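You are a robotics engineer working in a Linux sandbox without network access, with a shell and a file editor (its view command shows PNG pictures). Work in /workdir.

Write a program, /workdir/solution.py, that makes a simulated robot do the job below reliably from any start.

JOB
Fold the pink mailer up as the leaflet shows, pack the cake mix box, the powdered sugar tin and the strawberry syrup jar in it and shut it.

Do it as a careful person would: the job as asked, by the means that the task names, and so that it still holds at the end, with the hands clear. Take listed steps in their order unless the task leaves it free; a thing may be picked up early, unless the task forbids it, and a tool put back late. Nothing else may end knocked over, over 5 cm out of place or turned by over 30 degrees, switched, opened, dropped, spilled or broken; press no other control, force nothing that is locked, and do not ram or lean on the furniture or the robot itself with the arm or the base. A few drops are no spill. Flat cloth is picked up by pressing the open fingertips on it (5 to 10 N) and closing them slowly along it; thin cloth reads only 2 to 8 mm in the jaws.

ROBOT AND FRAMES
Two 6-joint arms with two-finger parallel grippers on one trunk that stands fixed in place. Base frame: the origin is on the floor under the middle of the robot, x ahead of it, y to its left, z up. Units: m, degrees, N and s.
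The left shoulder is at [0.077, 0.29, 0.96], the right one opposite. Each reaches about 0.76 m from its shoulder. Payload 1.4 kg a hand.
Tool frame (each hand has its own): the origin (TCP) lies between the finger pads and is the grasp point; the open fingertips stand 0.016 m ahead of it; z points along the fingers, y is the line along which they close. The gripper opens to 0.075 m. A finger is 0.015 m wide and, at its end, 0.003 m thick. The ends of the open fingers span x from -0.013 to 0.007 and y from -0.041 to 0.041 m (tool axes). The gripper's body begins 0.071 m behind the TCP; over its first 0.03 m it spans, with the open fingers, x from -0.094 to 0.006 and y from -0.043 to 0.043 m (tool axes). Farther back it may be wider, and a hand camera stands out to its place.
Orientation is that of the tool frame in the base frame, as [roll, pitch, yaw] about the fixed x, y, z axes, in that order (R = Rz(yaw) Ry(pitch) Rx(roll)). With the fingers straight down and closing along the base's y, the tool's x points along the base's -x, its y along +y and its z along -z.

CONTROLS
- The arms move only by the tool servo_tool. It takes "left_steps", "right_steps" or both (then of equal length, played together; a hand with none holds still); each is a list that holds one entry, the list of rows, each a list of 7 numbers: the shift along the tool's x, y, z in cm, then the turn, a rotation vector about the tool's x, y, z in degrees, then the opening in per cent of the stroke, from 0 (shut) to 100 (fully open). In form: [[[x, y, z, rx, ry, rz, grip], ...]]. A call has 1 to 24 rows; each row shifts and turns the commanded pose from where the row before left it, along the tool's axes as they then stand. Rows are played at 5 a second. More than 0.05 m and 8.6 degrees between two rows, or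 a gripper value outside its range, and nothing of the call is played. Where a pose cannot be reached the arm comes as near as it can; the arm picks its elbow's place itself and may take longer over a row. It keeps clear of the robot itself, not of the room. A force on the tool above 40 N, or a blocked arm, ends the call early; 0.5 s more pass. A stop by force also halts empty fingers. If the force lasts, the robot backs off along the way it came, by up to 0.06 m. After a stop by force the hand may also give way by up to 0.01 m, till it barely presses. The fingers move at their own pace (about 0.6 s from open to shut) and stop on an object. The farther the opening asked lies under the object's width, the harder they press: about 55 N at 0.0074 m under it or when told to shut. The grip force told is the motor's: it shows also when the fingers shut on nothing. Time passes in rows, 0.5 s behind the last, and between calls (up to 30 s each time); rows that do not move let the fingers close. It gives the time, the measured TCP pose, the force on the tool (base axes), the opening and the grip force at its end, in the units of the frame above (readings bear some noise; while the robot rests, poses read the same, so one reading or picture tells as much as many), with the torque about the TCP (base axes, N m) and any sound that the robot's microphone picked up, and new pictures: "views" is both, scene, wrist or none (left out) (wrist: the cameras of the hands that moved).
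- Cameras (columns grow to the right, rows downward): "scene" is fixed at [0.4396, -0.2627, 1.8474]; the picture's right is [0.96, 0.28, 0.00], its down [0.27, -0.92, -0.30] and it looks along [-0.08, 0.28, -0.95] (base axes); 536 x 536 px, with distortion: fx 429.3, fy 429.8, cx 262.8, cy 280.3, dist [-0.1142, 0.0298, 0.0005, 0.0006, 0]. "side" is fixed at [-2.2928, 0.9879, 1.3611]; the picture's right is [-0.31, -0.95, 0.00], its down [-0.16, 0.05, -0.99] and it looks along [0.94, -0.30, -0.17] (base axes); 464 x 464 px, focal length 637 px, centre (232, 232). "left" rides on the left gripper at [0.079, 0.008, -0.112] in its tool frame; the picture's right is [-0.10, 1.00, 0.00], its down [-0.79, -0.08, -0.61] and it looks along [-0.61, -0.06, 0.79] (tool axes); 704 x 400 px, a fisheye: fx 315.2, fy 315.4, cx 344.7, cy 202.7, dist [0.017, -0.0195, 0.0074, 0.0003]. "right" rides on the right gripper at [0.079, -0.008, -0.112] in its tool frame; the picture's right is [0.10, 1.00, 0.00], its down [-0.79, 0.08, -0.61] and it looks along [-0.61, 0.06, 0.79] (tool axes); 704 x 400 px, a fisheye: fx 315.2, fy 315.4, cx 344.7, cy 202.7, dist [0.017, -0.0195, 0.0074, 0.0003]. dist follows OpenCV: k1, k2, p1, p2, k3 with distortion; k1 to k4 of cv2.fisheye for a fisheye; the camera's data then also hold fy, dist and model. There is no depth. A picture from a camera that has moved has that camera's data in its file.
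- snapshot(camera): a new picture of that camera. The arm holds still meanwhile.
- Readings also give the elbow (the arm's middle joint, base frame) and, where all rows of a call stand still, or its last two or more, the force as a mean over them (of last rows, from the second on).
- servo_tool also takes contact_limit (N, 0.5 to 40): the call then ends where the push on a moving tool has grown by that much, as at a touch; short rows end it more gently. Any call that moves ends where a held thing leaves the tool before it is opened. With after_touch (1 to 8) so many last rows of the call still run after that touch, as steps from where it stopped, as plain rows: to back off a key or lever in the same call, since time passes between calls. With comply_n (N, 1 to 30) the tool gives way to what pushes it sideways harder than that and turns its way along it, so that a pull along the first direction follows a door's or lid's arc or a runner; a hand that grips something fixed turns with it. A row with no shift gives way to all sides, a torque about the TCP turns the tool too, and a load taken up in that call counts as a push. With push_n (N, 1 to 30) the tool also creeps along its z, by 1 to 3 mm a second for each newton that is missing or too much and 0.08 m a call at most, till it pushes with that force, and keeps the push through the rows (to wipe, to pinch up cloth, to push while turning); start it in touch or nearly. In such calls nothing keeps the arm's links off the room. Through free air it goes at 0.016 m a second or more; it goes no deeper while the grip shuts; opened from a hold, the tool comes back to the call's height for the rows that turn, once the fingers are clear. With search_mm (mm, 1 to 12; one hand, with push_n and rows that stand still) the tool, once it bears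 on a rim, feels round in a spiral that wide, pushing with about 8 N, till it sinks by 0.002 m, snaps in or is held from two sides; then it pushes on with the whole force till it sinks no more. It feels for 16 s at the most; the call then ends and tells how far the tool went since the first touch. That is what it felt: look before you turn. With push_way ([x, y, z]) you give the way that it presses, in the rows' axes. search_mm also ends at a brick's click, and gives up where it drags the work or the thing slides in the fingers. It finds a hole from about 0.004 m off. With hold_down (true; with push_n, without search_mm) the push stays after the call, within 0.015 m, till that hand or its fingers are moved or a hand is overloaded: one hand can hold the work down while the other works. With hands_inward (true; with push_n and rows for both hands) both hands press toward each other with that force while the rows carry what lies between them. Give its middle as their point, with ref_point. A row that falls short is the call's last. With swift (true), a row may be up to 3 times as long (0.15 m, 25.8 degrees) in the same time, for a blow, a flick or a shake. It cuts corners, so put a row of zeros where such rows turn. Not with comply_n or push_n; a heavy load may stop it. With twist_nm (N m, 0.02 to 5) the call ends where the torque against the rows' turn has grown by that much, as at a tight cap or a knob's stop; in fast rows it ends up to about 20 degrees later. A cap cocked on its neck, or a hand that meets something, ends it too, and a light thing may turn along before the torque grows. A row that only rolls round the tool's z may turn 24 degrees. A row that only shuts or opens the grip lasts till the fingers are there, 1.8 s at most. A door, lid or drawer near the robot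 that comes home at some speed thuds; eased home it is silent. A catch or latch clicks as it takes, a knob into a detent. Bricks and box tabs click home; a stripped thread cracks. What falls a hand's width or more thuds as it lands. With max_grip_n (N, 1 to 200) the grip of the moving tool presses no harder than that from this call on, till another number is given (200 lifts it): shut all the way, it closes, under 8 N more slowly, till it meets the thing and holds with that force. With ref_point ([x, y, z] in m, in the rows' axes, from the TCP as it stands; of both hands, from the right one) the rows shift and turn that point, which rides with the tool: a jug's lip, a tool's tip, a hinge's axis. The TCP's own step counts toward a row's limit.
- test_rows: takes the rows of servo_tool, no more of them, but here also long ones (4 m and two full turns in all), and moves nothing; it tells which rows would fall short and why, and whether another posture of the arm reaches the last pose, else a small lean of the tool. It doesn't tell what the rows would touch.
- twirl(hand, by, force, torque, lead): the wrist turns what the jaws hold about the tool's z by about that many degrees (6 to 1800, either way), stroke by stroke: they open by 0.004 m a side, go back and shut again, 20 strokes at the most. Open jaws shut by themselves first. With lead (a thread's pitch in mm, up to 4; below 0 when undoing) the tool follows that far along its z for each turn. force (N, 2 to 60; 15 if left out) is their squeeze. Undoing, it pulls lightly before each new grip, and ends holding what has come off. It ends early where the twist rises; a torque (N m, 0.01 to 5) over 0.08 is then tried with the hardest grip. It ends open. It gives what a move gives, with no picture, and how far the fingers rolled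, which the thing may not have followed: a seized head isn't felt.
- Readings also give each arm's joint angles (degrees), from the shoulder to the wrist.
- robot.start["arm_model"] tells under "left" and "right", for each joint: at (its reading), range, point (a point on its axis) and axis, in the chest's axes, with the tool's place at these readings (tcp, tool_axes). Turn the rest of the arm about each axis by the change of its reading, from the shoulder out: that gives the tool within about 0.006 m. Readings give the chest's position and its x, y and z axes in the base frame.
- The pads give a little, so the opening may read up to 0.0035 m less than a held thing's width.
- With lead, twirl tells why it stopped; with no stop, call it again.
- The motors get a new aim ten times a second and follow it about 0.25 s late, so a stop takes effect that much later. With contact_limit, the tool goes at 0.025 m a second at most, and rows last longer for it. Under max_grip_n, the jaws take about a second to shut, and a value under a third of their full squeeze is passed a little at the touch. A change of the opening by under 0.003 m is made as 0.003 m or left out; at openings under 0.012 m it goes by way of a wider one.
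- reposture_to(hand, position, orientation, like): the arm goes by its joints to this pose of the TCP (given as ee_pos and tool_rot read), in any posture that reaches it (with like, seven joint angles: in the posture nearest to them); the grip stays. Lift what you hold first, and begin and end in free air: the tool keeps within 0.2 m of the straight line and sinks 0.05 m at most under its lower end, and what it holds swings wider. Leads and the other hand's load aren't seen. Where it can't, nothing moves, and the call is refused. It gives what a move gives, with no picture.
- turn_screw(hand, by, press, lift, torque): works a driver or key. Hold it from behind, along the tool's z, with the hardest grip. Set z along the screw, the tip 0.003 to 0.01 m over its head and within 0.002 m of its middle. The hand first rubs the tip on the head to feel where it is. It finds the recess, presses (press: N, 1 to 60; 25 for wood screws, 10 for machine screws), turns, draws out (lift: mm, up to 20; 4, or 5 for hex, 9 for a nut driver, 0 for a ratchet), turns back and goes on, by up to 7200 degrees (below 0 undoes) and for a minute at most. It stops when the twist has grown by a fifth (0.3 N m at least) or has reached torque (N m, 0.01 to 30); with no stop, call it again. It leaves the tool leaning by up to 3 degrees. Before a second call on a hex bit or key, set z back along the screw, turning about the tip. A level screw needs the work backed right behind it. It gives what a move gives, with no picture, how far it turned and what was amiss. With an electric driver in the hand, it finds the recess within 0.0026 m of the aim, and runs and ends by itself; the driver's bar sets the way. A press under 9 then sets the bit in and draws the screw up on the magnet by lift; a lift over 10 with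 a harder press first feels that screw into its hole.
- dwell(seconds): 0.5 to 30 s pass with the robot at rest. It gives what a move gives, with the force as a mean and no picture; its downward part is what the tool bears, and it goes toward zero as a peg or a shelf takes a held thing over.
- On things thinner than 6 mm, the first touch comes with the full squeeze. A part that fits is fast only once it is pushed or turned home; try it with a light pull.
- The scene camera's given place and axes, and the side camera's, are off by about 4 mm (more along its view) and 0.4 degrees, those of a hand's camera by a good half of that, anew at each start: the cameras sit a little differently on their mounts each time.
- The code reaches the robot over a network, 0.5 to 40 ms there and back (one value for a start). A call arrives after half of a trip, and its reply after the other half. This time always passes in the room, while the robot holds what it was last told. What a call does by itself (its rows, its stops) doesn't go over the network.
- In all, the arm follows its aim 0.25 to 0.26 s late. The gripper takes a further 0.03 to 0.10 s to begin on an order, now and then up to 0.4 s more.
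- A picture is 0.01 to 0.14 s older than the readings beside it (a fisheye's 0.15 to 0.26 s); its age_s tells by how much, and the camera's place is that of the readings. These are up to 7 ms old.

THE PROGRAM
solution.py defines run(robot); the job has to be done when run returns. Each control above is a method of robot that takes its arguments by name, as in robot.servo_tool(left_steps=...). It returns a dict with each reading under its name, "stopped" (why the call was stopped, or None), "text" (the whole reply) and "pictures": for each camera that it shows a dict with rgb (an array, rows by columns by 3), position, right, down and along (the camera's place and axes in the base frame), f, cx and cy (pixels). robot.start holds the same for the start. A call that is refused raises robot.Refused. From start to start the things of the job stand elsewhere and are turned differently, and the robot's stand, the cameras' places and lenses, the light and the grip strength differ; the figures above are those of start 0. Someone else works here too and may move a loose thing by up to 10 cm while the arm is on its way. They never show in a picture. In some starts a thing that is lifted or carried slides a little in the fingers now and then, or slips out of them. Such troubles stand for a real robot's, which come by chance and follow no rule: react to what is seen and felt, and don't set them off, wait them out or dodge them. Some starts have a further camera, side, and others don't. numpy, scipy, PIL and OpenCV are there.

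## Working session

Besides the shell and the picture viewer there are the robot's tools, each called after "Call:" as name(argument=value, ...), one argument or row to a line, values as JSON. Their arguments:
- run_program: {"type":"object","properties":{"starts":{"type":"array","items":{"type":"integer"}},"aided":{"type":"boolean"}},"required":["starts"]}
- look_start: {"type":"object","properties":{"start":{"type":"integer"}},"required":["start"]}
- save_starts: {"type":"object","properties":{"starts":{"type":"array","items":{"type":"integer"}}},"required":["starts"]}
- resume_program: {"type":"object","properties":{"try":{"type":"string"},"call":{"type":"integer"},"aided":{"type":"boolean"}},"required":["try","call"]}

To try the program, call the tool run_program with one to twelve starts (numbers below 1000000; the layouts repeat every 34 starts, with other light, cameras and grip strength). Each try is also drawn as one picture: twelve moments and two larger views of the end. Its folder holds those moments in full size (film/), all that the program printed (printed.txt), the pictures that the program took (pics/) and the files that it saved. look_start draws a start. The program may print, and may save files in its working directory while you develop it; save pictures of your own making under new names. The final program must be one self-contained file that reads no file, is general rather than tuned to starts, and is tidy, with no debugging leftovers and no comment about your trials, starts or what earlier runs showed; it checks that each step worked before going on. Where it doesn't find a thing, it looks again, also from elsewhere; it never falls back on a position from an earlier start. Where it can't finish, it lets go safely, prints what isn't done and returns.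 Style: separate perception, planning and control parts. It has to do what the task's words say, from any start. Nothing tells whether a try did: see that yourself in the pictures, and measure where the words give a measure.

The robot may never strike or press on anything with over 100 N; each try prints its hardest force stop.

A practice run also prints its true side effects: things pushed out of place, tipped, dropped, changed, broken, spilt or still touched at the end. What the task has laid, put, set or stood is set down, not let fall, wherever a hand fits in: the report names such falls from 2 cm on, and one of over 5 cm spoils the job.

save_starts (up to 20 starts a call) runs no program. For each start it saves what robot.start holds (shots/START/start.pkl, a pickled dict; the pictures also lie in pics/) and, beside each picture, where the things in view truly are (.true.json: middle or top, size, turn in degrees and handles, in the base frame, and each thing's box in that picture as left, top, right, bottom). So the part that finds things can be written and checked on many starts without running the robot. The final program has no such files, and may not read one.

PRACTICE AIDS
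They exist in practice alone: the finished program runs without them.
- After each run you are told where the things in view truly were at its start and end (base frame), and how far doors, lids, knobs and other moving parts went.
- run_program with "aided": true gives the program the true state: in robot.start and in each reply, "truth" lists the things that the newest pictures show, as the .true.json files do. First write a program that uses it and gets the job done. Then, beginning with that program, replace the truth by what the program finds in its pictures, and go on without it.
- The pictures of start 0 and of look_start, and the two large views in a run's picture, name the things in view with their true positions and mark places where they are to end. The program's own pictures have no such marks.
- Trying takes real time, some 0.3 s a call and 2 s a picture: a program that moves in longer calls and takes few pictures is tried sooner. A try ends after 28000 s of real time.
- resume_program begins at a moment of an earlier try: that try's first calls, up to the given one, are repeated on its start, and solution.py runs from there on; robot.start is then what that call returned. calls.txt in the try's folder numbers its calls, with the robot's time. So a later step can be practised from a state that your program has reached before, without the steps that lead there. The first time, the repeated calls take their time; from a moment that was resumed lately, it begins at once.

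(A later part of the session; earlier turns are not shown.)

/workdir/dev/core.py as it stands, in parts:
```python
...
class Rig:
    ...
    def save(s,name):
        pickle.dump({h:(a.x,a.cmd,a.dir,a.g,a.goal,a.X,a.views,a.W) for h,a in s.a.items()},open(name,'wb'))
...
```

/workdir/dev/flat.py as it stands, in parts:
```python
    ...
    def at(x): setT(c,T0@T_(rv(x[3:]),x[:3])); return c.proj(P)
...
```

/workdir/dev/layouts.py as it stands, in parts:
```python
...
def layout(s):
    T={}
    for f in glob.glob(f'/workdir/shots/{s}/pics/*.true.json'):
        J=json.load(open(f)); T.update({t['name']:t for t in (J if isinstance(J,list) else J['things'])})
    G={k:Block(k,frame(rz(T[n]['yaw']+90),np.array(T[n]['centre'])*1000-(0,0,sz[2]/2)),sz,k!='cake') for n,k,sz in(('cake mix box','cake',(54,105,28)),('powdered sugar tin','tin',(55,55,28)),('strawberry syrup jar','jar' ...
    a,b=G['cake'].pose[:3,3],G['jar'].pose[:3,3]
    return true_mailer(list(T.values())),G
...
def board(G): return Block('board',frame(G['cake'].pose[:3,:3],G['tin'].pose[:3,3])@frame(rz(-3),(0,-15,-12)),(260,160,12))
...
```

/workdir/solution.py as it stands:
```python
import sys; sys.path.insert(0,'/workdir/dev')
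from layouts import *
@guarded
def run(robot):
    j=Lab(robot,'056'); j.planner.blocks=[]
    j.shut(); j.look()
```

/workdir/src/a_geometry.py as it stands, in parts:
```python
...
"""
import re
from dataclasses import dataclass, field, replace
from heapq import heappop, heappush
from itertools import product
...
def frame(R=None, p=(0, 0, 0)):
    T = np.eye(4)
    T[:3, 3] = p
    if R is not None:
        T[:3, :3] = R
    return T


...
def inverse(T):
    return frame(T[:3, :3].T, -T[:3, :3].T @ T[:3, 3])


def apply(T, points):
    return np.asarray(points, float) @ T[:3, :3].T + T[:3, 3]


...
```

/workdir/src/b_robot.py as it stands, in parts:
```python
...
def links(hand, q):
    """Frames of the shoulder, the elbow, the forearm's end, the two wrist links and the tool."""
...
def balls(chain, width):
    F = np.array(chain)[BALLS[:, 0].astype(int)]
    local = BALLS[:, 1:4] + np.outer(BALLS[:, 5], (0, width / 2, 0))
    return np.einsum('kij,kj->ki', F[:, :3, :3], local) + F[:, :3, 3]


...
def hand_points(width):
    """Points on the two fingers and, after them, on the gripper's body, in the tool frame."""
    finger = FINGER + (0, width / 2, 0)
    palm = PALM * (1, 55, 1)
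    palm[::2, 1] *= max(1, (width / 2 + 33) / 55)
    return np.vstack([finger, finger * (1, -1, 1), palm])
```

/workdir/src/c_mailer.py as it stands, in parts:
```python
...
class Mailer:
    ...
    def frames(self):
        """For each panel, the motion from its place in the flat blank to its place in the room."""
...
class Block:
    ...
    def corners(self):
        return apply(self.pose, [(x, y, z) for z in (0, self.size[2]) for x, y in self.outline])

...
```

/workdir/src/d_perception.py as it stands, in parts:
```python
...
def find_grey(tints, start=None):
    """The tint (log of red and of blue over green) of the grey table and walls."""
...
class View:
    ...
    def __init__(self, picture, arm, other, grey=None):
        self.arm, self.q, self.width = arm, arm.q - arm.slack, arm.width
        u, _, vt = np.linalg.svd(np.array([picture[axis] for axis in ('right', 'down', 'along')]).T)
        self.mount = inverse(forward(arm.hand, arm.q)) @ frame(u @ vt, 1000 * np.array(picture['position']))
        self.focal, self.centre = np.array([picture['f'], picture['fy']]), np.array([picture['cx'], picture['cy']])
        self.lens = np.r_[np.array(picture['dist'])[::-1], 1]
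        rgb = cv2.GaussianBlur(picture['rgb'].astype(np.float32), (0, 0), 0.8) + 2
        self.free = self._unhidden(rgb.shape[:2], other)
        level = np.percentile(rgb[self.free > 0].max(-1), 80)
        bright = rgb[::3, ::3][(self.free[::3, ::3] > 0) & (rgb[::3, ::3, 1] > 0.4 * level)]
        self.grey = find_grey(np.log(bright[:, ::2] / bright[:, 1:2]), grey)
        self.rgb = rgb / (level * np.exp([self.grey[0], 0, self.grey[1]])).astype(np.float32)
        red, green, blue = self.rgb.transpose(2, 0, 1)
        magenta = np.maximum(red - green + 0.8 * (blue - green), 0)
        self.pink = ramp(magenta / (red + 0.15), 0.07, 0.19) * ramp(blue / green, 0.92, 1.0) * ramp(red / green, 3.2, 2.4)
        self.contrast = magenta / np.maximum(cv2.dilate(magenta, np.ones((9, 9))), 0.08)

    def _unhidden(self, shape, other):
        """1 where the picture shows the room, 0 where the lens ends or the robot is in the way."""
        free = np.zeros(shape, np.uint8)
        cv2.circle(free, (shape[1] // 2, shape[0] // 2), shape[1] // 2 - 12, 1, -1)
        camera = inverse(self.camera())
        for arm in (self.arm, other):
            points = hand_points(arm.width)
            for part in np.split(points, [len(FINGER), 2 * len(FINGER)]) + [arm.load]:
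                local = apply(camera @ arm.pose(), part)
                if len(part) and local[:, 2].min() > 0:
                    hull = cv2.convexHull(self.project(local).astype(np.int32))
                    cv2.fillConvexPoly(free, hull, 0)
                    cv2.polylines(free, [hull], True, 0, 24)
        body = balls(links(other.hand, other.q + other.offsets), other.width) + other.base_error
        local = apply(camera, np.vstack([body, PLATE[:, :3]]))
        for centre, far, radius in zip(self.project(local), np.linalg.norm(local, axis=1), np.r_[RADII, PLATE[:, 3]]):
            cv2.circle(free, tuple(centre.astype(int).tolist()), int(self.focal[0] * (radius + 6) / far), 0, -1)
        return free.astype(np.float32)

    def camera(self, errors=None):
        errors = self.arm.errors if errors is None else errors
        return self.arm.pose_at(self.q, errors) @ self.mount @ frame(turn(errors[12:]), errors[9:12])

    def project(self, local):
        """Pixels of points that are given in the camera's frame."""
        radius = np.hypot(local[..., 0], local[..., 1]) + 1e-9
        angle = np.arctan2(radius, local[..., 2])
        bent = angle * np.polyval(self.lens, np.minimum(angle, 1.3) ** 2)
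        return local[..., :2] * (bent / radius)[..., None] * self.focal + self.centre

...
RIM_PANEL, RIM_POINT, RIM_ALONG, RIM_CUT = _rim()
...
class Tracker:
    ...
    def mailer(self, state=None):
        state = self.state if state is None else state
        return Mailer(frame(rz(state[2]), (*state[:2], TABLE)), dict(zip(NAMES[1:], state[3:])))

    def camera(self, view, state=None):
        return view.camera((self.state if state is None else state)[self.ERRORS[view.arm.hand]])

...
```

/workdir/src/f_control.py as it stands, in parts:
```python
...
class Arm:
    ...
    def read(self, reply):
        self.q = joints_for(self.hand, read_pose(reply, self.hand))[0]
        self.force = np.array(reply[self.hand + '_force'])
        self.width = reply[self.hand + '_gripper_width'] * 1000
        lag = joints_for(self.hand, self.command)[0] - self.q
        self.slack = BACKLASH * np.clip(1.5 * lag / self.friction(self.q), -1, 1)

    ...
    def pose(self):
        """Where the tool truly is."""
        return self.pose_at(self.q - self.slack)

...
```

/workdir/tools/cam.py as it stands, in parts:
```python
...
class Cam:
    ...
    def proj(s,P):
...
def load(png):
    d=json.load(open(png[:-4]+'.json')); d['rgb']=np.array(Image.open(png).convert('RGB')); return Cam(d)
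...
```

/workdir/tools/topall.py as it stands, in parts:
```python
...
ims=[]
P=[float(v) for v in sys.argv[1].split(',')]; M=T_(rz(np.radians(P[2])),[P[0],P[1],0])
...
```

```bash
cd /workdir; cat src/h_job.py; cat dev/lab.py
```

```text
# ---------------------------------------------------------------------------------------------
# The steps of the job
# ---------------------------------------------------------------------------------------------

class Job:
    def __init__(self, rig):
        self.rig, self.arms, self.move = rig, rig.arms, rig.move
        self.planner = Planner(rig.arms)

    @property
    def mailer(self):
        return self.planner.mailer

    def note(self, *_):
        pass

    def go(self, goals, **options):
        self.move(self.planner.route(goals), step=40, **options)

    def alone(self, hand, ways):
        """Goes to the first of the waypoints, with the other hand out of the way of them all."""
        other = self.arms[OTHER[hand]]
        stances = self.planner.rate(hand, ways)[1]
        goals = {hand: ways[0]}
        if arms_gap(stances, [Stance(other, other.goal)]) < 3:
            goals[other.hand] = PARKED[other.hand]
        self.go(goals)

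    def pinch_lift(self, name, places, tops=(50, 40, 32), press=18, squeeze=12):
        """Takes a flat panel from crease to edge and tips it up, so that its edge stays off the table."""
        option, value = self.planner.best(pinch_lift_options(self.mailer, name, places, tops))
        if not option:
            raise Trouble(f'no hand reaches the {name}')
        _, hand, ways, top = option
        arm, down, E = self.arms[hand], ways[1], self.mailer.crease(name)
        self.note('pinch %s %.2f top %d' % (name, value, top), down)
        self.alone(hand, ways)
        self.move({hand: [down.moved(E, z=9)]})
        self.rig.settle([hand])
        self.note('above', E, hand)
        inner = np.sign(down.at[1])
        self.move({hand: [down, down.pressing(E, (0, 0, -0.6 * press), tip(8 * inner)),
                          down.pressing(E, (0, 0, -press), tip(inner * down.width / 3))]}, step=6)
        self.note('down', E, hand)
        held = self.rig.grip(hand, 0, squeeze)
        at = tip(inner * held / 2)
        place = apply(inverse(E) @ arm.pose(), at)
        self.note('shut %s' % place, E, hand)
        pivot = E @ shift(place[0], place[1], CARD)

        def rolled(angle, force):
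            pose = pivot @ frame(rx(-angle)) @ inverse(pivot) @ down.pose
            return Way(pose).pressing(E, (0, 0, -force), tip(inner * (held / 2 + 8)))

        self.move({hand: [rolled(a, np.interp(a, [20, 60], [press, 0.6 * press])) for a in np.linspace(5, top, 4)]}, step=14, hold=2)
        self.note('top', E, hand)
        kept = arm.width > PANELS[name].length - 14
        self.move({hand: [rolled(0.45 * top, 0.5 * press), rolled(0.4 * top, 0)]}, step=20)
        self.rig.grip(hand, min(OPEN, held + 8), hold=0)
        self.move({hand: [replace(rolled(0.3 * top, 0), width=min(OPEN, held + 8)).moved(E, z=60)]}, step=20)
        self.mailer.angles[name] = 0.57 * (top - 12) * kept
        return kept

    def scoop(self, name, places, last, holds, press):
        """Folds a lifted panel well past upright while the other hand holds the blank down."""
        options, value = scoop_plan(self.planner, name, places, last, holds, press)
        if not options:
            raise Trouble(f'the hands do not reach the {name}')
        (_, hand, ways, _), (_, other, holding) = options
        E = self.mailer.crease(name)
        self.note('scoop %s %.2f' % (name, value), ways[2], holding[1])
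        self.go({hand: ways[0], other: holding[0]})
        hold = holding[2]
        self.move({hand: [ways[1].moved(E, z=8)], other: [hold.moved(E, z=9)]})
        self.rig.settle([hand], 2)
        self.note('above', E, hand, other)
        self.move({hand: [ways[1]], other: [hold, hold.pressing(E, (0, 0, -press))]}, step=8)
        self.move({hand: [ways[1].moved(E, y=7), ways[2]]}, step=8)
        self.note('touch', E, hand, other)

        def against(w):
            return replace(hold, force=np.r_[-0.6 * w.force[:2], -press])

        for part in (ways[3:6], ways[6:]):
            self.move({hand: part, other: [against(w) for w in part]}, step=12, hold=4 * (part[-1] is ways[-1]), views='scene')
            self.note('fold', E, hand, other)
        back = [w.moved(E) for w in ways[:1:-1] if w.angles[name] > 0.42 * last]
        self.move({hand: back + [back[-1].moved(E, y=-8, z=50)], other: [hold.pressing(E, (0, 0, -8))]}, step=25)
        self.move({other: [hold, holding[0]]}, step=20)
        self.mailer.angles[name] = 0.59 * (last - 12)

    def front_ear(self, side, wall=86, last=160):
        options, value = front_ear_plan(self.planner, side, wall, last)
        if not options:
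            raise Trouble('the hands do not reach a front ear')
        (_, hand, ways), (_, other, holding) = options
        M = self.mailer.pose
        self.note('front ear %d %.2f' % (side, value), ways[2], ways[-2], holding[1])
        self.go({hand: ways[0], other: holding[0]})
        self.move({hand: [ways[1]], other: [holding[1]]})
        self.rig.settle([other], 2)
        self.rig.grip(other, 0, 30)
        self.move({other: [replace(holding[1], width=0).pressing(M, (0, 0, -6))]})
        self.note('clamped', M, hand, other)
        for part in (ways[2:7], ways[7:-1]):
            self.move({hand: part}, step=15, hold=4 * (part[-1] is ways[-2]), views='scene')
            self.note('sweep', M, hand, other)
        self.move({hand: [w.moved(M) for w in ways[-3:-7:-1]] + [ways[-6].moved(M, z=55)]}, step=25)
        self.move({other: [replace(holding[1], width=0)]})
        self.rig.grip(other, 50)
        self.move({other: [holding[0]]}, step=20)
        self.mailer.angles['front ear', side] = 0.59 * (last - 12)

    def crank(self, side, squeeze=9):
        hand = HANDS[side > 0]
        option, value = self.planner.best(crank_options(self.mailer, hand, side), floor=-1)
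        if not option:
            raise Trouble('the hand does not reach a back ear')
        _, _, ways, count = option
        M, arm = self.mailer.pose, self.arms[hand]
        self.note('crank %d %.2f' % (side, value), ways[2], ways[count - 1], ways[-1])
        self.alone(hand, ways)
        self.move({hand: [ways[1]]})
        self.rig.settle([hand], 2)
        self.rig.grip(hand, 0, hold=1)
        self.note('gripped', M, hand)
        shut = [replace(w, width=0) for w in ways]
        self.move({hand: shut[2:count]}, step=14, views='scene')
        self.note('cranked', M, hand)
        drift = shift(*(apply(arm.pose(), tip()) - apply(arm.goal.pose, tip()))[:2])
        self.mailer.pose = M = drift @ M
        shut = [replace(w, pose=drift @ w.pose) for w in shut]
        self.move({hand: [shut[count].pressing(M, (0, -1, -6))]}, views='scene')
        self.note('pressed', M, hand)
        self.rig.grip(hand, 0, squeeze, hold=2)
        for w in shut[count + 1:]:
            self.move({hand: [w]}, step=5, hold=2, views='scene')
            self.note('pin', M, hand)
        self.move({hand: [shut[-1]]}, hold=3, views='scene')
        self.note('stop', M, hand)
        self.rig.grip(hand, 0, hold=2)
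        self.mailer.angles.update(ways[-1].angles)
        self.tilt_back(hand, 86)
        return hand

    def tilt_back(self, hand, angle):
        """Turns the hand that holds a back ear till the back wall stands at this angle."""
        arm, M = self.arms[hand], self.mailer.pose
        pose = M @ about(rx(angle - self.mailer.angle('back')), (0, 66.5, CARD / 2)) @ inverse(M) @ arm.pose()
        self.move({hand: [Way(pose).pressing(M, (0, 0, -8), apply(inverse(pose) @ M, (apply(inverse(M), pose[:3, 3])[0], 25, 0)))]}, step=6, views='scene')
        self.mailer.angles['back'] = angle
        self.note('tilted', M, hand)

    def back_ear(self, side, holder, last):
        """Bends a back ear that stands out too far inward again."""
        hand, keeper, name = OTHER[holder], self.arms[holder], ('back ear', side)
        option, value = self.planner.best(back_ear_options(self.mailer, side, hand, last), [Stance(keeper, keeper.goal)], floor=-0.3)
        if not option:
            raise Trouble('the hand does not reach a back ear')
        ways, M = option[2], self.mailer.pose
        self.note('back ear %.2f' % value, ways[2], ways[-1])
        self.go({hand: ways[0]})
        self.move({hand: ways[1:]}, step=12, hold=2, views='scene')
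        self.note('bent', M, hand)
        self.move({hand: [w.moved(M) for w in ways[:2:-1]] + [ways[3].moved(M, y=-30, z=50)]}, step=20)

    def roll(self, side, holder, press=14):
        """Rolls a side over its ears while the other hand holds the mailer down."""
        hand, keeper = OTHER[holder], self.arms[holder]
        option, value = self.planner.best(roll_options(self.mailer, side, hand), [Stance(keeper, keeper.goal)], floor=-0.5)
        if not option:
            raise Trouble('the hands do not reach a side')
        _, _, ways, count = option
        M = self.mailer.pose
        self.note('roll %d %.2f' % (side, value), ways[2], ways[-1])
        self.go({hand: ways[0]})
        self.move({hand: [ways[1]]})
        self.rig.settle([hand], 2)
        hold = replace(keeper.goal, at=apply(inverse(keeper.goal.pose) @ M, (-side * 85, 20, 0)))
        for part in (ways[2:7], ways[7:count], ways[count:count + 3], ways[count + 3:-2]):
            self.move({hand: part, holder: [replace(hold, force=np.r_[-0.5 * w.force[:2], -press]) for w in part]},
                      step=8, views='scene', max_grip_n=200)
            self.note('roll', M, hand, holder)
        self.move({hand: [replace(ways[-3].moved(M, z=ways[-2].pose[2, 3] - ways[-3].pose[2, 3]), width=ways[-3].width), ways[-2]],
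                   holder: [hold.pressing(M, (0, 0, -8))]}, step=4, hold=3, views='scene')
        self.note('closed', M, hand, holder)
        return self.seat(hand, side)

    def seat(self, hand, side):
        """Presses a rolled side down and squeezes it till both of its tabs click into their slots."""
        arm, clicks = self.arms[hand], self.rig.clicks
        off = apply(inverse(self.mailer.pose) @ arm.pose(), tip())[0] - side * 104.5
        self.mailer.pose = M = self.mailer.pose @ shift(off)
        for press in (19, 22, 25):
            self.move({hand: [astride(self.mailer, side, 15, 14, 3), astride(self.mailer, side, 13, 14, press)]}, step=4, hold=1)
            self.rig.grip(hand, 0, 6, hold=2)
            self.rig.grip(hand, 14, hold=2)
            self.look()
            self.note('pressed', M, hand)
            if self.rig.clicks - clicks >= 2:
                break
        else:
            return False
        self.move({hand: [astride(self.mailer, side, 20, 30), astride(self.mailer, side, 13, 30, 20)]}, step=5, hold=1)
        self.move({hand: [astride(self.mailer, side, 25, 30)]})
        self.mailer.angles.update(arm.goal.angles)
        return True

    def pack(self, good):
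        option, value = self.planner.best(pack_options(self.mailer, good), floor=0.3)
        if not option:
            option, value = fetch_plan(self.planner, good)
            if not option:
                raise Trouble(f'no hand reaches the {good.name}')
            good = self.transfer(good, option, value)
            option, value = self.planner.best(pack_options(self.mailer, good), floor=-0.3)
        return self.transfer(good, option, value)

    def transfer(self, good, option, value, squeeze=14):
        _, hand, (over, take, above, lower, put), source, target = option
        arm, M = self.arms[hand], self.mailer.pose
        self.note('pack %s %s %.2f' % (good.name, hand, value), take, put)
        self.alone(hand, option[2])
        self.move({hand: [take.moved(source, z=12)]}, hold=1)
        self.rig.settle([hand], 3)
        self.move({hand: [take]}, step=6, hold=1)
        self.rig.settle([hand], 2)
        held = self.rig.grip(hand, 0, squeeze)
        self.note('taken', source, hand)
        self.planner.blocks.remove(good)
        slip = inverse(take.pose) @ arm.pose()
        above, lower, put = (replace(w, pose=w.pose @ slip, width=held) for w in (above, lower, put))
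        arm.weight = WEIGHT[good.name]
        self.move({hand: [replace(take.moved(source, z=45), width=held)]}, carrying=True)
        arm.load = apply(inverse(take.pose), good.corners())
        self.go({hand: above}, carrying=True)
        self.move({hand: [lower]}, hold=1, carrying=True)
        self.rig.settle([hand], 2)
        self.move({hand: [put.moved(target, z=5)]}, step=8, hold=1, carrying=True)
        self.rig.settle([hand], 2)
        self.note('low', M, hand)
        self.move({hand: [put.moved(target, z=-1)]}, step=3, hold=1, carrying=True)
        self.note('put', M, hand)
        self.rig.grip(hand, option[2][-1].width)
        self.move({hand: [replace(w, width=arm.goal.width) for w in (lower, above)]})
        self.planner.blocks.append(good.at(target))
        return self.planner.blocks[-1]

    def let_go(self, hand, width=30, height=60):
        """Takes the force off, opens the jaws and draws them back along the fingers."""
        arm = self.arms[hand]
        self.move({hand: [Way(arm.pose(), arm.goal.width)]})
        self.rig.grip(hand, width)
        self.move({hand: [arm.goal.moved(arm.goal.pose, z=-height)]})

    def carry(self, hand, target):
        """Slides the mailer, which the hand holds by a wall, to the target pose."""
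        arm = self.arms[hand]
        grasp = inverse(self.mailer.pose) @ arm.pose()
        self.move({hand: [Way(blend(self.mailer.pose, target, t) @ shift(z=1) @ grasp) for t in np.linspace(0, 1, 5)] + [Way(target @ grasp)]}, step=12)
        self.mailer.pose = arm.pose() @ inverse(grasp)

    def wing(self, side):
        """Folds a wing flat onto the lid, so that it springs back no farther than upright."""
        options, value = wing_plan(self.planner, side)
        if not options:
            raise Trouble('the hands do not reach a wing')
        (_, hand, ways), (_, other, holding) = options
        M = self.mailer.pose
        self.note('wing %d %.2f' % (side, value), ways[2], holding[1])
        self.go({hand: ways[0], other: holding[0]})
        self.move({hand: [ways[1]], other: [holding[1]]}, hold=1)
        self.rig.settle([other], 2)
        self.rig.grip(other, 0, 30)
        hold = self.arms[other].goal
        for part in (ways[2:5], ways[5:7], ways[7:9], ways[9:11], ways[11:-1]):
            self.move({hand: part, other: [replace(hold, force=np.r_[-0.5 * w.force[:2], -10]) for w in part]},
                      step=12, hold=3 * (part[-1] is ways[-2]), views='scene')
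            self.note('sweep', M, hand, other)
        self.move({hand: [w.moved(M) for w in ways[-3:-6:-1]] + ways[-1:]}, step=20, views='scene')
        self.note('off', M, hand, other)
        self.move({other: [hold]})
        self.rig.grip(other, holding[0].width)
        self.move({other: [holding[0]]}, step=20)
        self.mailer.angles['wing', side] = 92

    def shut(self):
        value, twist, shut = lid_plan(self.planner)
        if not twist:
            raise Trouble('the hands do not reach the flap')
        (_, other, turning), (_, hand, ways), M = twist, shut, self.mailer.pose
        self.note('shut %.2f' % value, turning[1], ways[1], ways[11], ways[-2])
        self.alone(other, turning)
        self.move({other: [turning[1]]}, hold=1)
        self.rig.settle([other], 2)
        self.rig.grip(other, 0)
        self.move({other: turning[2:-2]}, step=15, hold=2, views='scene')
        self.note('twist', M, other)
        self.mailer.angles.update(turning[-3].angles)
        self.go({hand: ways[0]})
        self.move({hand: [ways[1]]}, hold=1, max_grip_n=200)
        self.rig.settle([hand], 2)
        self.move({hand: [ways[2]], other: [turning[-3].moved(M)]}, step=6, hold=1, views='scene')
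        self.note('over', M, hand, other)
        self.rig.grip(other, turning[-2].width)
        self.move({other: turning[-1:]}, step=20, views='scene')
        self.note('alone', M, hand, other)
        self.go({other: PARKED[other]})
        for part in [ways[3:5], ways[5:7], ways[7:9]] + [[w] for w in ways[9:-1] + [ways[-2].pressing(M, (0, 0, -15))]]:
            self.move({hand: part}, step=8, hold=1, views='scene')
            self.note('tuck', M, hand)
        self.move({hand: [ways[-2].moved(M), ways[-1]]}, views='scene')
        self.note('off', M, hand)

    def drag(self, target, press=9):
        options, value = drag_plan(self.planner, target, press)
        if not options:
            raise Trouble('the hands do not reach the base')
        paths, M = {hand: ways for _, hand, ways in options}, self.mailer.pose
        self.note('drag %.2f' % value, *[ways[1] for ways in paths.values()])
        self.go({hand: ways[0] for hand, ways in paths.items()})
        self.move({hand: [ways[1].moved(M, z=8), ways[1].moved(M), ways[1]] for hand, ways in paths.items()}, step=10)
        for hand, ways in paths.items():
            along = ways[-2].pose[:3, 3] - ways[1].pose[:3, 3]
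            pull = 0.3 * press * along / max(np.linalg.norm(along), 10)
            paths[hand] = [replace(w, force=w.force + pull) for w in ways[2:-1]] + [ways[-2], ways[-2].moved(M), ways[-1]]
        self.move(paths, step=10)
        self.mailer.pose = target
import sys,os,pickle,glob,time,copy,traceback
sys.path[:0]=['/workdir/dev','/workdir/tools']
for f in sorted(glob.glob('/workdir/src/*.py')): exec(compile(open(f).read(),f,'exec'))
from PIL import Image
np.set_printoptions(precision=1,suppress=True,linewidth=190)
TN={'front wall':'front','back wall':'back','lid':'lid','front flap':'flap','flap':'flap','lid flap':'flap','tuck flap':'flap'}
for s_,n_ in((1,'right'),(-1,'left')):
    for a_,b_ in(('front ear',)*2,('back ear',)*2,('outer wall','outer'),('wall top','rim'),('inner wall','inner'),('lid wing','wing'),('wing','wing')): TN[n_+' '+a_]=(b_,s_)
def vec(v): return '('+','.join('%.0f'%x for x in v).replace('-0','0')+')'
def short(n): return n[:2] if isinstance(n,str) else 'lr'[n[1]>0]+'.'+''.join(w[:2] for w in n[0].split())
def true_mailer(things,old=None):
    T={t['name'].replace('pink mailer ',''):t for t in things}; ang=dict(old.angles) if old else {}
    for k,t in T.items():
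        if 'now' in t: ang[TN[k]]=t['now']
    A=[];B=[]
    for k,v in{'front wall':(0,-66.5),'back wall':(0,66.5),'right outer wall':(108.2,0),'left outer wall':(-108.2,0),'pink mailer':(0,0)}.items():
        if k in T: A.append(v); B.append(np.array(T[k].get('pivot',T[k]['centre'])[:2])*1000)
    if len(A)<2: return Mailer(old.pose,ang) if old else None
    A=np.array(A);B=np.array(B);a=A-A.mean(0);b=B-B.mean(0)
    th=np.degrees(np.arctan2((a[:,0]*b[:,1]-a[:,1]*b[:,0]).sum(),(a*b).sum()))
    return Mailer(frame(rz(th),[*(B.mean(0)-rz(th)[:2,:2]@A.mean(0)),740]),ang)
def describe(m): return 'M(%.0f,%.0f,%.1f) '%(*m.pose[:2,3],heading(m.pose))+' '.join('%s=%.0f'%(short(k),v) for k,v in m.angles.items() if abs(v)>1.5)
class Tap:
    """wraps robot: keeps truth, numbers calls, saves pictures with state"""
    def __init__(s,robot): s.r=robot; s.start=robot.start; s.Refused=robot.Refused; s.m=None; s.n=0; s.things={}; s.rig=None; s.note(robot.start)
    def note(s,r):
        s.last=r
        if r.get('truth'):
            s.m=true_mailer(r['truth'],s.m); s.things.update({t['name']:t for t in r['truth']})
    def __getattr__(s,k):
        def f(**a):
            r=getattr(s.r,k)(**a); s.n+=k not in('snapshot','test_rows'); s.note(r) if k!='test_rows' else 0
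            if k!='test_rows':
                if r['stopped'] or 'short' in r['text']: print('!!',r['t'],r['stopped'],[l[-110:] for l in r['text'].split('\n') if 'short' in l])
                for l in r['text'].split('\n'):
                    if any(k in l.lower() for k in('sound','hear','click','thud','microph')): print('    %.1f'%r['t'],l)
            return r
        return f
class LabRig(Rig):
    def _take(s,reply,hands):
        if reply['stopped']: print('   forces at stop',*[vec(reply[h+'_force']) for h in HANDS])
        try: Rig._take(s,reply,hands)
        finally:
            pickle.dump((s.arms,s.robot.m,s.robot.n,getattr(s,'extra',None)),open('st_%.1f.pkl'%reply['t'],'wb'))
class Lab(Job):
    def __init__(s,robot,run=None):
        sys.stdout=sys.stdout if hasattr(type(robot),'mock') else open('log.txt','w',buffering=1); s.robot=Tap(robot); s.rig=LabRig(s.robot)
        if run:
            t=robot.start['t']; f=min(glob.glob('/workdir/runs/%s_*/st_*.pkl'%run),key=lambda f:abs(float(f.split('st_')[-1][:-4])-t))
            s.rig.arms,s.robot.m,s.robot.n,s.rig.extra=pickle.load(open(f,'rb')); print('resume',t,f[-13:])
            if hasattr(type(robot),'mock'): robot.set(s.rig.arms); s.rig.reply=robot.start
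            for a in s.rig.arms.values(): a.read(robot.start); a.goal=Way(**a.goal.__dict__); a.__dict__.setdefault('holding',False); a.__dict__.setdefault('weight',0.); a.__dict__.setdefault('load',np.zeros((0,3)))
        Job.__init__(s,s.rig); s.plan=s.planner; s.look()
    def look(s,names=None):
        if hasattr(type(s.robot.r),'mock') and s.plan.mailer: s.robot.m=s.plan.mailer
        s.robot.snapshot(camera='scene'); s.plan.mailer=s.robot.m.bent({}); d=describe(s.robot.m).split(); print('  look',*[w for w in d if w not in getattr(s,'seen',[])]); s.seen=d; return s.robot.m
    def goods(s):
        G={}
        for n,k,sz in(('cake mix box','cake',(54,105,28)),('powdered sugar tin','tin',(55,55,28)),('strawberry syrup jar','jar',(45,45,43))):
            t=s.robot.things.get(n) or dict(centre={'cake':[.554,-.152,.766],'tin':[.616,-.219,.766],'jar':[.7,-.246,.773]}[k],yaw=55)
            G[k]=Block(k,frame(rz(t['yaw']+90),np.array(t['centre'])*1000-(0,0,sz[2]/2)),sz,k!='cake')
        return G
    def goto(s,goals,**k): s.move(s.plan.route(goals),step=40,**k)
    def note(s,tag,*a):
        if a and isinstance(a[0],Way): print(tag,' || '.join(show(s.plan,w) for w in a))
        else: s.say(tag,*a)
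    def say(s,tag,F=None,*hands):
        if hasattr(type(s.robot.r),'mock'): return
        F=s.plan.mailer.pose if F is None else F; o=''
        for h in hands:
            a=s.arms[h]; o+=' %s%s e%s F%s w%.1f'%(h[0].upper(),vec(apply(inverse(F)@a.pose(),a.goal.at)),vec(-a.miss()@F[:3,:3]),vec(a.force@F[:3,:3]),a.width)
        d=describe(s.robot.m).split(); seen=getattr(s,'seen',[]); s.seen=d
        print('%.1f'%s.rig.reply['t'],tag,o,'|',' '.join(w for w in d if w not in seen))
    def shot(s,name,cams=HANDS):
        for h in cams*(not hasattr(type(s.robot.r),'mock')):
            r=s.robot.snapshot(camera=h); a=s.arms[h]
            pickle.dump((r['pictures'][h],a.pose(),forward(h,a.q),a.errors,a.width,s.robot.m,{k:(b.pose(),b.width,b.q+b.offsets) for k,b in s.arms.items()}),open('shot_%s_%s.pkl'%(name,h),'wb'))
            Image.fromarray(r['pictures'][h]['rgb']).save('%s_%s.png'%(name,h))
    def calibrate(s):
        import flat,cam
        M=s.robot.m.pose.copy(); Mm=M.copy(); Mm[:3,3]/=1000; views={h:[] for h in HANDS}
        for it,(x,y,z,yaw,pit,rol) in enumerate([(360,160,870,29,0,0),(450,130,830,6,-17,6),(420,200,800,63,-11,-11),(330,130,810,69,-6,17),(300,200,860,6,-29,0),(420,170,850,-17,6,17)]):
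            s.goto({h:Way(frame(rz(-k*yaw)@ry(pit)@rx(-k*rol)@DOWN,[x,M[1,3]*.5+k*y,z])) for h,k in zip(HANDS,SIDES)},hold=2,views='wrist')
            for h,a in s.arms.items():
                c=cam.Cam(s.rig.reply['pictures'][h]); X=inverse(read_pose(s.rig.reply,h))@frame(c.R,c.p*1000)
                mount=lambda e:X@frame(turn(e[12:]),e[9:12]); U=a.pose()@mount(a.errors); c.R,c.p=U[:3,:3],U[:3,3]/1000
                T,g,_,_=flat.fit_cam(c,Mm); T[:3,3]*=1000
                if g.sum()>80: views[h].append((a.q-a.slack,T))
                pr=np.r_[[.06]*6,[20]*3,[2]*3,[.25]*3]; k=np.array([0,0,150])
                def f(e):
                    D=[inverse(a.pose_at(q,e)@mount(e))@T for q,T in views[h]]
                    return np.r_[np.ravel([np.r_[apply(d,k)-k,turn_vector(d[:3,:3])/.17] for d in D]),e/pr]
                o=least_squares(f,a.errors,loss='soft_l1',x_scale=pr); qg=a.joints(a.goal.pose)[0]; a.errors=o.x; a.goal=replace(a.goal,pose=a.pose_at(qg))
                if it==5: print(h,len(views[h]),np.sqrt((o.fun[:-15].reshape(-1,6)**2).mean(0)),np.degrees(o.x[:6]),o.x[6:])
def guarded(f):
    def run(robot):
        try: f(robot)
        except Exception: print(traceback.format_exc()[-700:])
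    return run
def fake(x,y,yaw,angles={}):
    arms={}
    for h in HANDS:
        T=PARKED[h].pose; arms[h]=Arm(h,{h+'_tool_rot':Rotation.from_matrix(T[:3,:3]).as_euler('xyz',degrees=True),h+'_ee_pos':T[:3,3]/1000,h+'_force':[0,0,0],h+'_gripper_width':0})
    p=Planner(arms); p.mailer=Mailer(frame(rz(yaw),(x,y,740)),dict(angles)); return p
def show(p,w):
    T=inverse(p.mailer.pose)@w.pose; z=-T[:3,2]; t=np.degrees(np.arccos(z[2])); return '%s cam%.0f lean%s'%(np.round(apply(T,w.at)).astype(int),heading(T),np.round(z[:2]/max(np.hypot(*z[:2]),1e-9)*t).astype(int))
def why(p,hand,ways):
    """worst joint room, plate gap and nearest panel"""
    o=[]
    for i,w in enumerate(ways):
        st=Stance(p.arms[hand],w); q=np.degrees(p.arms[hand].joints(w.pose)[0]); m=p.mailer.bent(w.angles)
        c=st.clearance(m,p.blocks,w.touch,1); who=''
        if c<12:
            hp=hand_points(w.width); pts=np.vstack([apply(w.pose,hp),st.true[HAND_BALLS:]]); rad=np.r_[np.zeros(len(hp)),RADII[HAND_BALLS:]]; b=(1e9,'')
            for k,(n,F) in enumerate(m.frames().items()):
                l=apply(inverse(F),pts); g=np.hypot((l[:,:2]@EDGES[k][:,:2].T+EDGES[k][:,2]).max(1).clip(0),l[:,2]-1.5)-rad
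                if n in w.touch or (w.touch and F[2,2]>.99 and abs(F[2,3]-740)<10): g[:2*len(FINGER)]=1e9
                j=g.argmin(); b=min(b,(g[j],short(n)+':'+(str(hp[j].astype(int).tolist()).replace(' ','') if j<len(hp) else 'B%d'%(j-len(hp)+HAND_BALLS))))
            who='%.0f'%c+(b[1] if b[0]-3<c+.5 else 'table')
        j=np.minimum(q-np.degrees(LOW),np.degrees(HIGH)-q).argmin()
        e=('j%d=%.0f/r%.0f'%(j,q[j],st.room) if st.room<7 else 'plate%.1f'%st.ease() if st.ease()<1 else '')
        if e or who: o.append('%d[%s %s]'%(i,e,who))
    return ' '.join(o)
def why2(p,hand,ways,other):
    b=Stance(p.arms[OTHER[hand]],other); o=[]
    for i,w in enumerate(ways):
        a=Stance(p.arms[hand],w); g=np.minimum(cdist(a.read,b.read),cdist(a.true,b.true))-RADII[:,None]-RADII
        if g.min()<12: o.append('%d[%.0f %d-%d]'%(i,g.min(),*np.unravel_index(g.argmin(),g.shape)))
    return ' '.join(o)
```

```bash
cd /workdir; cat dev/layouts.py dev/vis.py tools/build.py tools/log tools/dry.py; ls /tmp/*.py | head -40; ls runs | tail -5; ls runs/067*; python3 -c "
import pickle
s=pickle.load(open('shots/3/start.pkl','rb')); print(s['pictures'].keys()); print({k:(v if k!='rgb' else v.shape) for k,v in s['pictures']['scene'].items()})"
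```

```text
from lab import *
import json
BOX={'front':89,'back':89,**{(n,s):90 for n in('front ear','back ear','outer','rim','inner') for s in SIDES}}
def layout(s):
    T={}
    for f in glob.glob(f'/workdir/shots/{s}/pics/*.true.json'):
        J=json.load(open(f)); T.update({t['name']:t for t in (J if isinstance(J,list) else J['things'])})
    G={k:Block(k,frame(rz(T[n]['yaw']+90),np.array(T[n]['centre'])*1000-(0,0,sz[2]/2)),sz,k!='cake') for n,k,sz in(('cake mix box','cake',(54,105,28)),('powdered sugar tin','tin',(55,55,28)),('strawberry syrup jar','jar',(45,45,43)))}
    a,b=G['cake'].pose[:3,3],G['jar'].pose[:3,3]
    return true_mailer(list(T.values())),G
def blank_points(m): return np.vstack([apply(m.pose,np.c_[p.outline,np.zeros(len(p.outline))]) for p in PANELS.values()])
def board(G): return Block('board',frame(G['cake'].pose[:3,:3],G['tin'].pose[:3,3])@frame(rz(-3),(0,-15,-12)),(260,160,12))
def table(m,G): return ConvexHull(np.vstack([blank_points(m),board(G).corners()])[:,:2]).equations
import sys; sys.path[:0]=['/workdir/dev','/workdir/tools']
from layouts import *
def draw(tr,v,rgb,state=None):
    o=tr.outline(v,None,state); im=rgb.copy(); im[v.free<1]//=2
    for p,f,b in zip(o.at,o.found(),o.band): cv2.circle(im,tuple(np.int32(p*8)),12,((0,255,0) if not b else (0,200,255)) if f else (255,0,0),-1,cv2.LINE_AA,3)
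    return im
if __name__=='__main__':
  ims=[]
  for s in map(int,sys.argv[1:]):
    r=pickle.load(open(f'/workdir/shots/{s}/start.pkl','rb')); arms={h:Arm(h,r) for h in HANDS}; m,G=layout(s)
    t=time.time(); V=[View(r['pictures'][h],arms[h],arms[OTHER[h]]) for h in HANDS]; tr=Tracker(); t1=time.time()
    tr.state=tr.search(V,350,180); g=tr.state[:3].copy(); t2=time.time(); tr.state,tr.cov=tr.fit(V); t3=time.time()
    print(s,g-np.r_[m.pose[:2,3],heading(m.pose)],tr.state[:3]-np.r_[m.pose[:2,3],heading(m.pose)],["%d/%d"%tr.support([v]) for v in V])
    ims.append(np.hstack([draw(tr,v,r['pictures'][h]['rgb']) for v,h in zip(V,HANDS)]))
  Image.fromarray(np.vstack(ims[:4])).save('/workdir/v/m.png')
def old_shot(f):
    h='left' if 'left' in f[-10:] else 'right'
    pic,P,Fq,err,w,m,oth=pickle.load(open(f,'rb')); p=fake(0,0,0); a=p.arms[h]; a.errors=err; a.q=joints_for(h,Fq)[0]; a.slack=a.q-a.joints(P)[0]; a.width=w
    b=p.arms[OTHER[h]]; b.q=oth[b.hand][2]; b.width=oth[b.hand][1]; b.errors[6:9]=oth[b.hand][0][:3,3]-forward(b.hand,b.q)[:3,3]
    return View(pic,a,b,np.zeros(2)),m,pic
import glob,sys
src='\n\n'.join(open(f).read() for f in sorted(glob.glob('/workdir/src/*.py')))
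open('/workdir/dev/sol.py','w').write(src)
if len(sys.argv)>1: open('/workdir/solution.py','w').write(src)
#!/bin/bash
cat $(ls -d /workdir/runs/* | tail -1)/log.txt
"""dry run of solution.py on an ideal robot: dry.py TIME_OF_RESUME"""
import sys,os; sys.path[:0]=['/workdir/dev','/workdir']; os.makedirs('/tmp/dry',exist_ok=True); os.chdir('/tmp/dry')
from lab import *
class Mock:
    mock=1
    class Refused(Exception): pass
    def __init__(s): s.T={h:PARKED[h].pose for h in HANDS}; s.w={h:0 for h in HANDS}; s.t=float(sys.argv[1]); s.start=s.r()
    def set(s,arms): s.T={h:a.command for h,a in arms.items()}; s.start=s.r()
    def r(s):
        r={'t':s.t,'stopped':None,'text':'','pictures':{}}
        for h,T in s.T.items(): r.update({h+'_tool_rot':Rotation.from_matrix(T[:3,:3]).as_euler('xyz',degrees=True),h+'_ee_pos':T[:3,3]/1000,h+'_force':[0,0,0],h+'_grip_force':50,h+'_gripper_width':s.w[h]})
        return r
    def snapshot(s,**k): return s.r()
    def servo_tool(s,**k):
        for h in HANDS:
            for row in k.get(h+'_steps',[[]])[0]:
                s.T[h]=s.T[h]@frame(turn(row[3:6]),np.array(row[:3])*10); s.w[h]=row[6]*.00075 if row[6] or k.get('max_grip_n',200)>13 else .064
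                n=len(k[h+'_steps'][0])
        s.t+=.5+.2*n; return s.r()
Rig.settle=lambda *a,**k:None
import solution; m=Mock(); solution.run(m); print('t',m.t)
/tmp/a.py
/tmp/g.py
/tmp/h.py
/tmp/k.py
/tmp/l2.py
/tmp/leaf.py
/tmp/mont.py
/tmp/rect.py
/tmp/t.py
/tmp/t2.py
/tmp/tips.py
/tmp/top.py
/tmp/u.py
063_start16
064_start16
065_start16
066_start16
067_start16
calls.txt
film
film.png
log.txt
pics
printed.txt
solution.py
st_628.8.pkl
st_631.5.pkl
st_632.9.pkl
st_633.8.pkl
st_634.7.pkl
st_635.8.pkl
st_636.9.pkl
st_641.7.pkl
st_646.0.pkl
st_647.4.pkl
st_648.3.pkl
st_649.3.pkl
st_650.2.pkl
st_651.8.pkl
st_652.7.pkl
st_653.8.pkl
st_658.8.pkl
st_661.2.pkl
st_662.8.pkl
st_664.3.pkl
st_667.5.pkl
st_669.6.pkl
st_671.4.pkl
st_673.3.pkl
st_675.8.pkl
st_678.1.pkl
st_679.9.pkl
st_681.2.pkl
st_682.8.pkl
st_685.3.pkl
dict_keys(['scene', 'right', 'left', 'side'])
{'position': array([-0.0104,  0.6162,  1.5038]), 'right': array([-0.7471, -0.6647,  0.    ]), 'down': array([-0.4404,  0.495 , -0.749 ]), 'along': array([ 0.4979, -0.5596, -0.6625]), 'f': 427.0, 'cx': 262.8, 'cy': 280.3, 'fy': 427.5, 'dist': array([-0.1142,  0.0298,  0.0005,  0.0006,  0.    ]), 'model': 'radial', 'age_s': 0.131, 'rgb': (536, 536, 3)}
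```

```bash
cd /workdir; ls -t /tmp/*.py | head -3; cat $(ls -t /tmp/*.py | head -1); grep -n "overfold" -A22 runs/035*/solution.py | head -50
```

```text
/tmp/leaf.py
/tmp/l2.py
/tmp/g.py
import sys; sys.path[:0]=['/workdir/dev','/workdir/tools']
from vis import *
import cam
L={}; ims=[]
for s in range(34):
    r=pickle.load(open(f'/workdir/shots/{s}/start.pkl','rb')); arms={h:Arm(h,r) for h in HANDS}; m,G=layout(s)
    V=[View(r['pictures'][h],arms[h],arms[OTHER[h]]) for h in HANDS]; tr=Tracker(); ok=tr.correct(V,(),350,180)
    for h in HANDS: arms[h].errors=tr.state[tr.ERRORS[h]]
    D=m.pose@inverse(tr.mailer().pose); a,qa=find_block(LEAFLET,V,400,80,tr.random)
    c=cam.Cam(r['pictures']['scene']); v=View.__new__(View); rgb=cv2.GaussianBlur(c.rgb.astype(np.float32),(0,0),.8)+2; b=rgb[::3,::3].reshape(-1,3); b=b[b[:,1]>70]; g=find_grey(np.log(b[:,::2]/b[:,1:2]))
    v.rgb=rgb/np.float32(np.percentile(b,80)*np.exp([g[0],0,g[1]])); red,green,blue=v.rgb.transpose(2,0,1); mg=np.maximum(red-green+.8*(blue-green),0)
    v.pink=ramp(mg/(red+.15),.07,.19)*ramp(blue/green,.92,1)*ramp(red/green,3.2,2.4); v.free=np.ones_like(red); C=frame(c.R,c.p*1000); v.camera=lambda:C; v.project=lambda P:c.proj(apply(C,P)/1000)
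    b,qb=find_block(LEAFLET,[v],400,80,tr.random); L[s]=b.pose if qb>qa else D@a.pose
    print(s,vec(place_of(b.pose)),vec(place_of(D@a.pose)-place_of(b.pose)),'%.2f %.2f'%(qa,qb),vec(place_of(inverse(m.pose)@L[s])),end=' | ' if s%2==0 else '\n')
pickle.dump(L,open('/workdir/dev/leaflets.pkl','wb'))
```

```bash
cd /workdir; python3 - <<'E'
import re
p='src/d_perception.py'; s=open(p).read()
old=s[s.index("    def _unhidden(self, shape, other):"):s.index("    def camera(self, errors=None):")]
new='''    def _unhidden(self, shape, other):
        """1 where the picture shows the room, 0 where the lens ends or the robot is in the way."""
        free = np.zeros(shape, np.float32)
        cv2.circle(free, (shape[1] // 2, shape[0] // 2), shape[1] // 2 - 12, 1, -1)
        for arm in (self.arm, other):
            for part in np.split(hand_points(arm.width), [len(FINGER), 2 * len(FINGER)]) + [arm.load]:
                self._blank(free, apply(arm.pose(), part))
        body = balls(links(other.hand, other.q + other.offsets), other.width) + other.base_error
        local = apply(inverse(self.camera()), np.vstack([body, PLATE[:, :3]]))
        for centre, far, radius in zip(self.project(local), np.linalg.norm(local, axis=1), np.r_[RADII, PLATE[:, 3]]):
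            cv2.circle(free, tuple(centre.astype(int).tolist()), int(self.focal[0] * (radius + 6) / far), 0, -1)
        return free

    def _blank(self, free, points):
        local = apply(inverse(self.camera()), points)
        if (local[:, 2] > 0).any():
            hull = cv2.convexHull(self.project(local[local[:, 2] > 0]).astype(np.int32))
            cv2.fillConvexPoly(free, hull, 0)
            cv2.polylines(free, [hull], True, 0, 24)

    def without(self, mailer):
        """The same view, with the mailer blanked out."""
        view = copy(self)
        view.free = self.free.copy()
        for k, F in enumerate(mailer.frames().values()):
            view._blank(view.free, apply(F, RIM_POINT[RIM_PANEL == k]))
        return view

'''
s=s.replace(old,new)
s=s.replace("""        level = np.percentile(rgb[self.free > 0].max(-1), 80)
        bright = rgb[::3, ::3][(self.free[::3, ::3] > 0) & (rgb[::3, ::3, 1] > 0.4 * level)]
        self.grey = find_grey(np.log(bright[:, ::2] / bright[:, 1:2]), grey)
""","""        shown = (rgb[self.free > 0] if self.free.mean() > 0.02 else rgb.reshape(-1, 3))[::7]
        level = np.percentile(shown.max(-1), 80)
        bright = shown[shown[:, 1] >= 0.4 * np.percentile(shown[:, 1], 80)]
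        self.grey = find_grey(np.log(bright[:, ::2] / bright[:, 1:2]), grey)
""")
open(p,'w').write(s)
p='src/a_geometry.py'; s=open(p).read(); s=s.replace("import re\n","import re\nfrom copy import copy\n"); open(p,'w').write(s)
E
sed -i 's/a,qa=find_block(LEAFLET,V,400,80,tr.random)/a,qa=find_block(LEAFLET.at(tr.mailer().pose@shift(0,450,0)),[v.without(tr.mailer()) for v in V],250,50,tr.random)/; s/b,qb=find_block(LEAFLET,\[v\],400,80,tr.random)/b,qb=find_block(LEAFLET.at(m.pose@shift(0,450,0)),[v.without(m)],250,50,tr.random)/' /tmp/leaf.py; time python3 /tmp/leaf.py
```

```text
0 (573,505,-54) (-8,-2,4) 0.65 1.04 (185,409,-34) | 1 (791,215,-85) (13,9,0) 0.34 0.83 (-127,398,24)
2 (664,522,-34) (-2,17,-1) 0.57 0.74 (-141,475,17) | 3 (628,456,-58) (0,2,2) 0.61 0.96 (-119,510,-13)
4 (661,431,-36) (-101,106,0) 0.62 0.61 (-355,259,43) | 5 (604,603,-45) (-8,-12,0) 0.73 1.09 (155,408,-32)
6 (568,570,-40) (12,-6,-18) 0.63 0.63 (-176,441,3) | 7 (872,174,-85) (-177,589,64) 0.22 0.73 (316,306,-34)
8 (653,450,-51) (-14,0,-5) 0.50 0.95 (-202,485,13) | 9 (582,506,-40) (4,11,-2) 0.53 0.86 (-209,375,31)
10 (740,391,-64) (-60,122,2) 0.65 0.97 (-122,435,9) | 11 (851,122,-92) (-298,454,-3) 0.12 1.03 (260,410,-29)
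12 (822,145,-81) (-584,-102,4) 0.08 0.98 (-197,475,33) | 13 (655,499,-43) (-9,-18,-3) 0.44 1.06 (105,448,-12)
14 (608,535,-59) (-9,-17,-2) 0.70 0.62 (-306,271,19) | 15 (749,-34,-86) (0,154,-3) 0.39 0.81 (-315,345,39)
16 (673,460,-46) (-9,9,0) 0.73 0.77 (-149,441,17) | 17 (811,261,-47) (-92,106,1) 0.63 0.55 (-89,483,22)
18 (801,155,-99) (-269,-218,-16) 0.04 1.05 (-192,404,22) | 19 (730,402,-56) (6,8,5) 0.72 1.03 (240,341,-33)
20 (776,440,-47) (-7,9,-2) 0.65 0.86 (221,439,-13) | 21 (714,475,-46) (1,-6,3) 0.67 0.90 (4,451,-7)
22 (907,196,-87) (-325,418,-14) 0.14 0.93 (-19,503,6) | 23 (769,356,-48) (6,-2,-10) 0.41 1.01 (233,345,-25)
24 (628,436,-41) (-11,-27,-11) 0.80 0.63 (0,473,-13) | 25 (536,526,-42) (25,-16,-18) 0.79 0.44 (217,371,-49)
26 (809,192,-88) (-51,-1,7) 0.07 1.01 (-91,447,17) | 27 (920,230,-93) (-368,310,4) 0.13 0.98 (-233,441,27)
28 (676,463,-37) (22,9,4) 0.44 0.93 (-161,379,35) | 29 (813,-8,-84) (25,-9,-9) 0.68 0.98 (-50,437,11)
30 (714,375,-44) (-1,21,7) 0.39 1.01 (-93,479,14) | 31 (683,393,-57) (11,1,1) 0.31 0.98 (228,429,-33)
32 (676,403,-45) (17,6,-6) 0.65 0.67 (-181,454,29) | 33 (649,499,-42) (17,-35,4) 0.47 0.66 (-37,465,7)
real	0m29.318s
user	0m48.299s
sys	0m2.237s
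```

```bash
cd /workdir; cat tools/topall.py; cat > /tmp/top2.py <<'E'
import sys; sys.path[:0]=['/workdir/dev','/workdir/tools']
from vis import *
import cam
L=pickle.load(open('/workdir/dev/leaflets.pkl','rb')); ims=[]
for s in map(int,sys.argv[1:]):
    r=pickle.load(open(f'/workdir/shots/{s}/start.pkl','rb')); m,G=layout(s); c=cam.Cam(r['pictures']['scene'])
    X,Y=np.meshgrid(np.arange(1050,0,-3.),np.arange(750,-750,-3.),indexing='ij'); uv=c.proj(np.stack([X,Y,0*X+740],-1)/1000).astype(np.float32)
    im=cv2.remap(c.rgb,uv[...,0],uv[...,1],cv2.INTER_LINEAR)
    def poly(P,col): cv2.polylines(im,[np.int32(np.c_[(750-P[:,1])/3,(1050-P[:,0])/3])],True,col,1)
    W=Mailer(frame(rz(-89),(378,100,740)))
    for p in PANELS.values(): poly(apply(W.pose,np.c_[p.outline,np.zeros(len(p.outline))]),(0,160,0))
    poly(board(G).corners()[:4],(0,0,255)); poly(LEAFLET.at(L[s]).corners()[:4],(255,0,0)); cv2.putText(im,str(s),(5,20),0,.7,(255,255,0),2); ims.append(im)
Image.fromarray(np.vstack([np.hstack(ims[i:i+3]) for i in range(0,len(ims),3)])).save('/workdir/v/m.png')
E
python3 /tmp/top2.py 25 13 9 15 18 0
```

```text
import sys; sys.path[:0]=['tools','dev']
from cam import *
from flat import *
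ims=[]
P=[float(v) for v in sys.argv[1].split(',')]; M=T_(rz(np.radians(P[2])),[P[0],P[1],0])
S=[int(a) for a in sys.argv[2:]] or range(34)
K=220
for s in S:
    c=load(glob.glob(f'shots/{s}/pics/*scene.png')[0])
    X,Y=np.meshgrid(np.linspace(1.0,0,K),np.linspace(.7,-.5,int(K*1.2)),indexing='ij')
    u=c.proj(np.stack([X,Y,X*0+.74],-1)).astype(np.float32)
    im=cv2.remap(c.rgb,u[...,0],u[...,1],cv2.INTER_LINEAR)
    im=np.clip(im*(170/np.percentile(im[im.sum(2)>0],70)),0,255).astype(np.uint8)
    px=lambda x,y:(int((.7-y)*K),int((1.0-x)*K))
    cv2.polylines(im,[np.array([px(*p[:2]) for p in ap(M,np.c_[OUT,OUT[:,0]*0])])],True,(0,0,255),1)
    cv2.putText(im,str(s),(3,14),0,.5,(255,255,0),1); ims.append(im)
while len(ims)%6: ims.append(ims[0]*0)
Image.fromarray(np.vstack([np.hstack(ims[i:i+6]) for i in range(0,len(ims),6)])).save('v/m.png')
```

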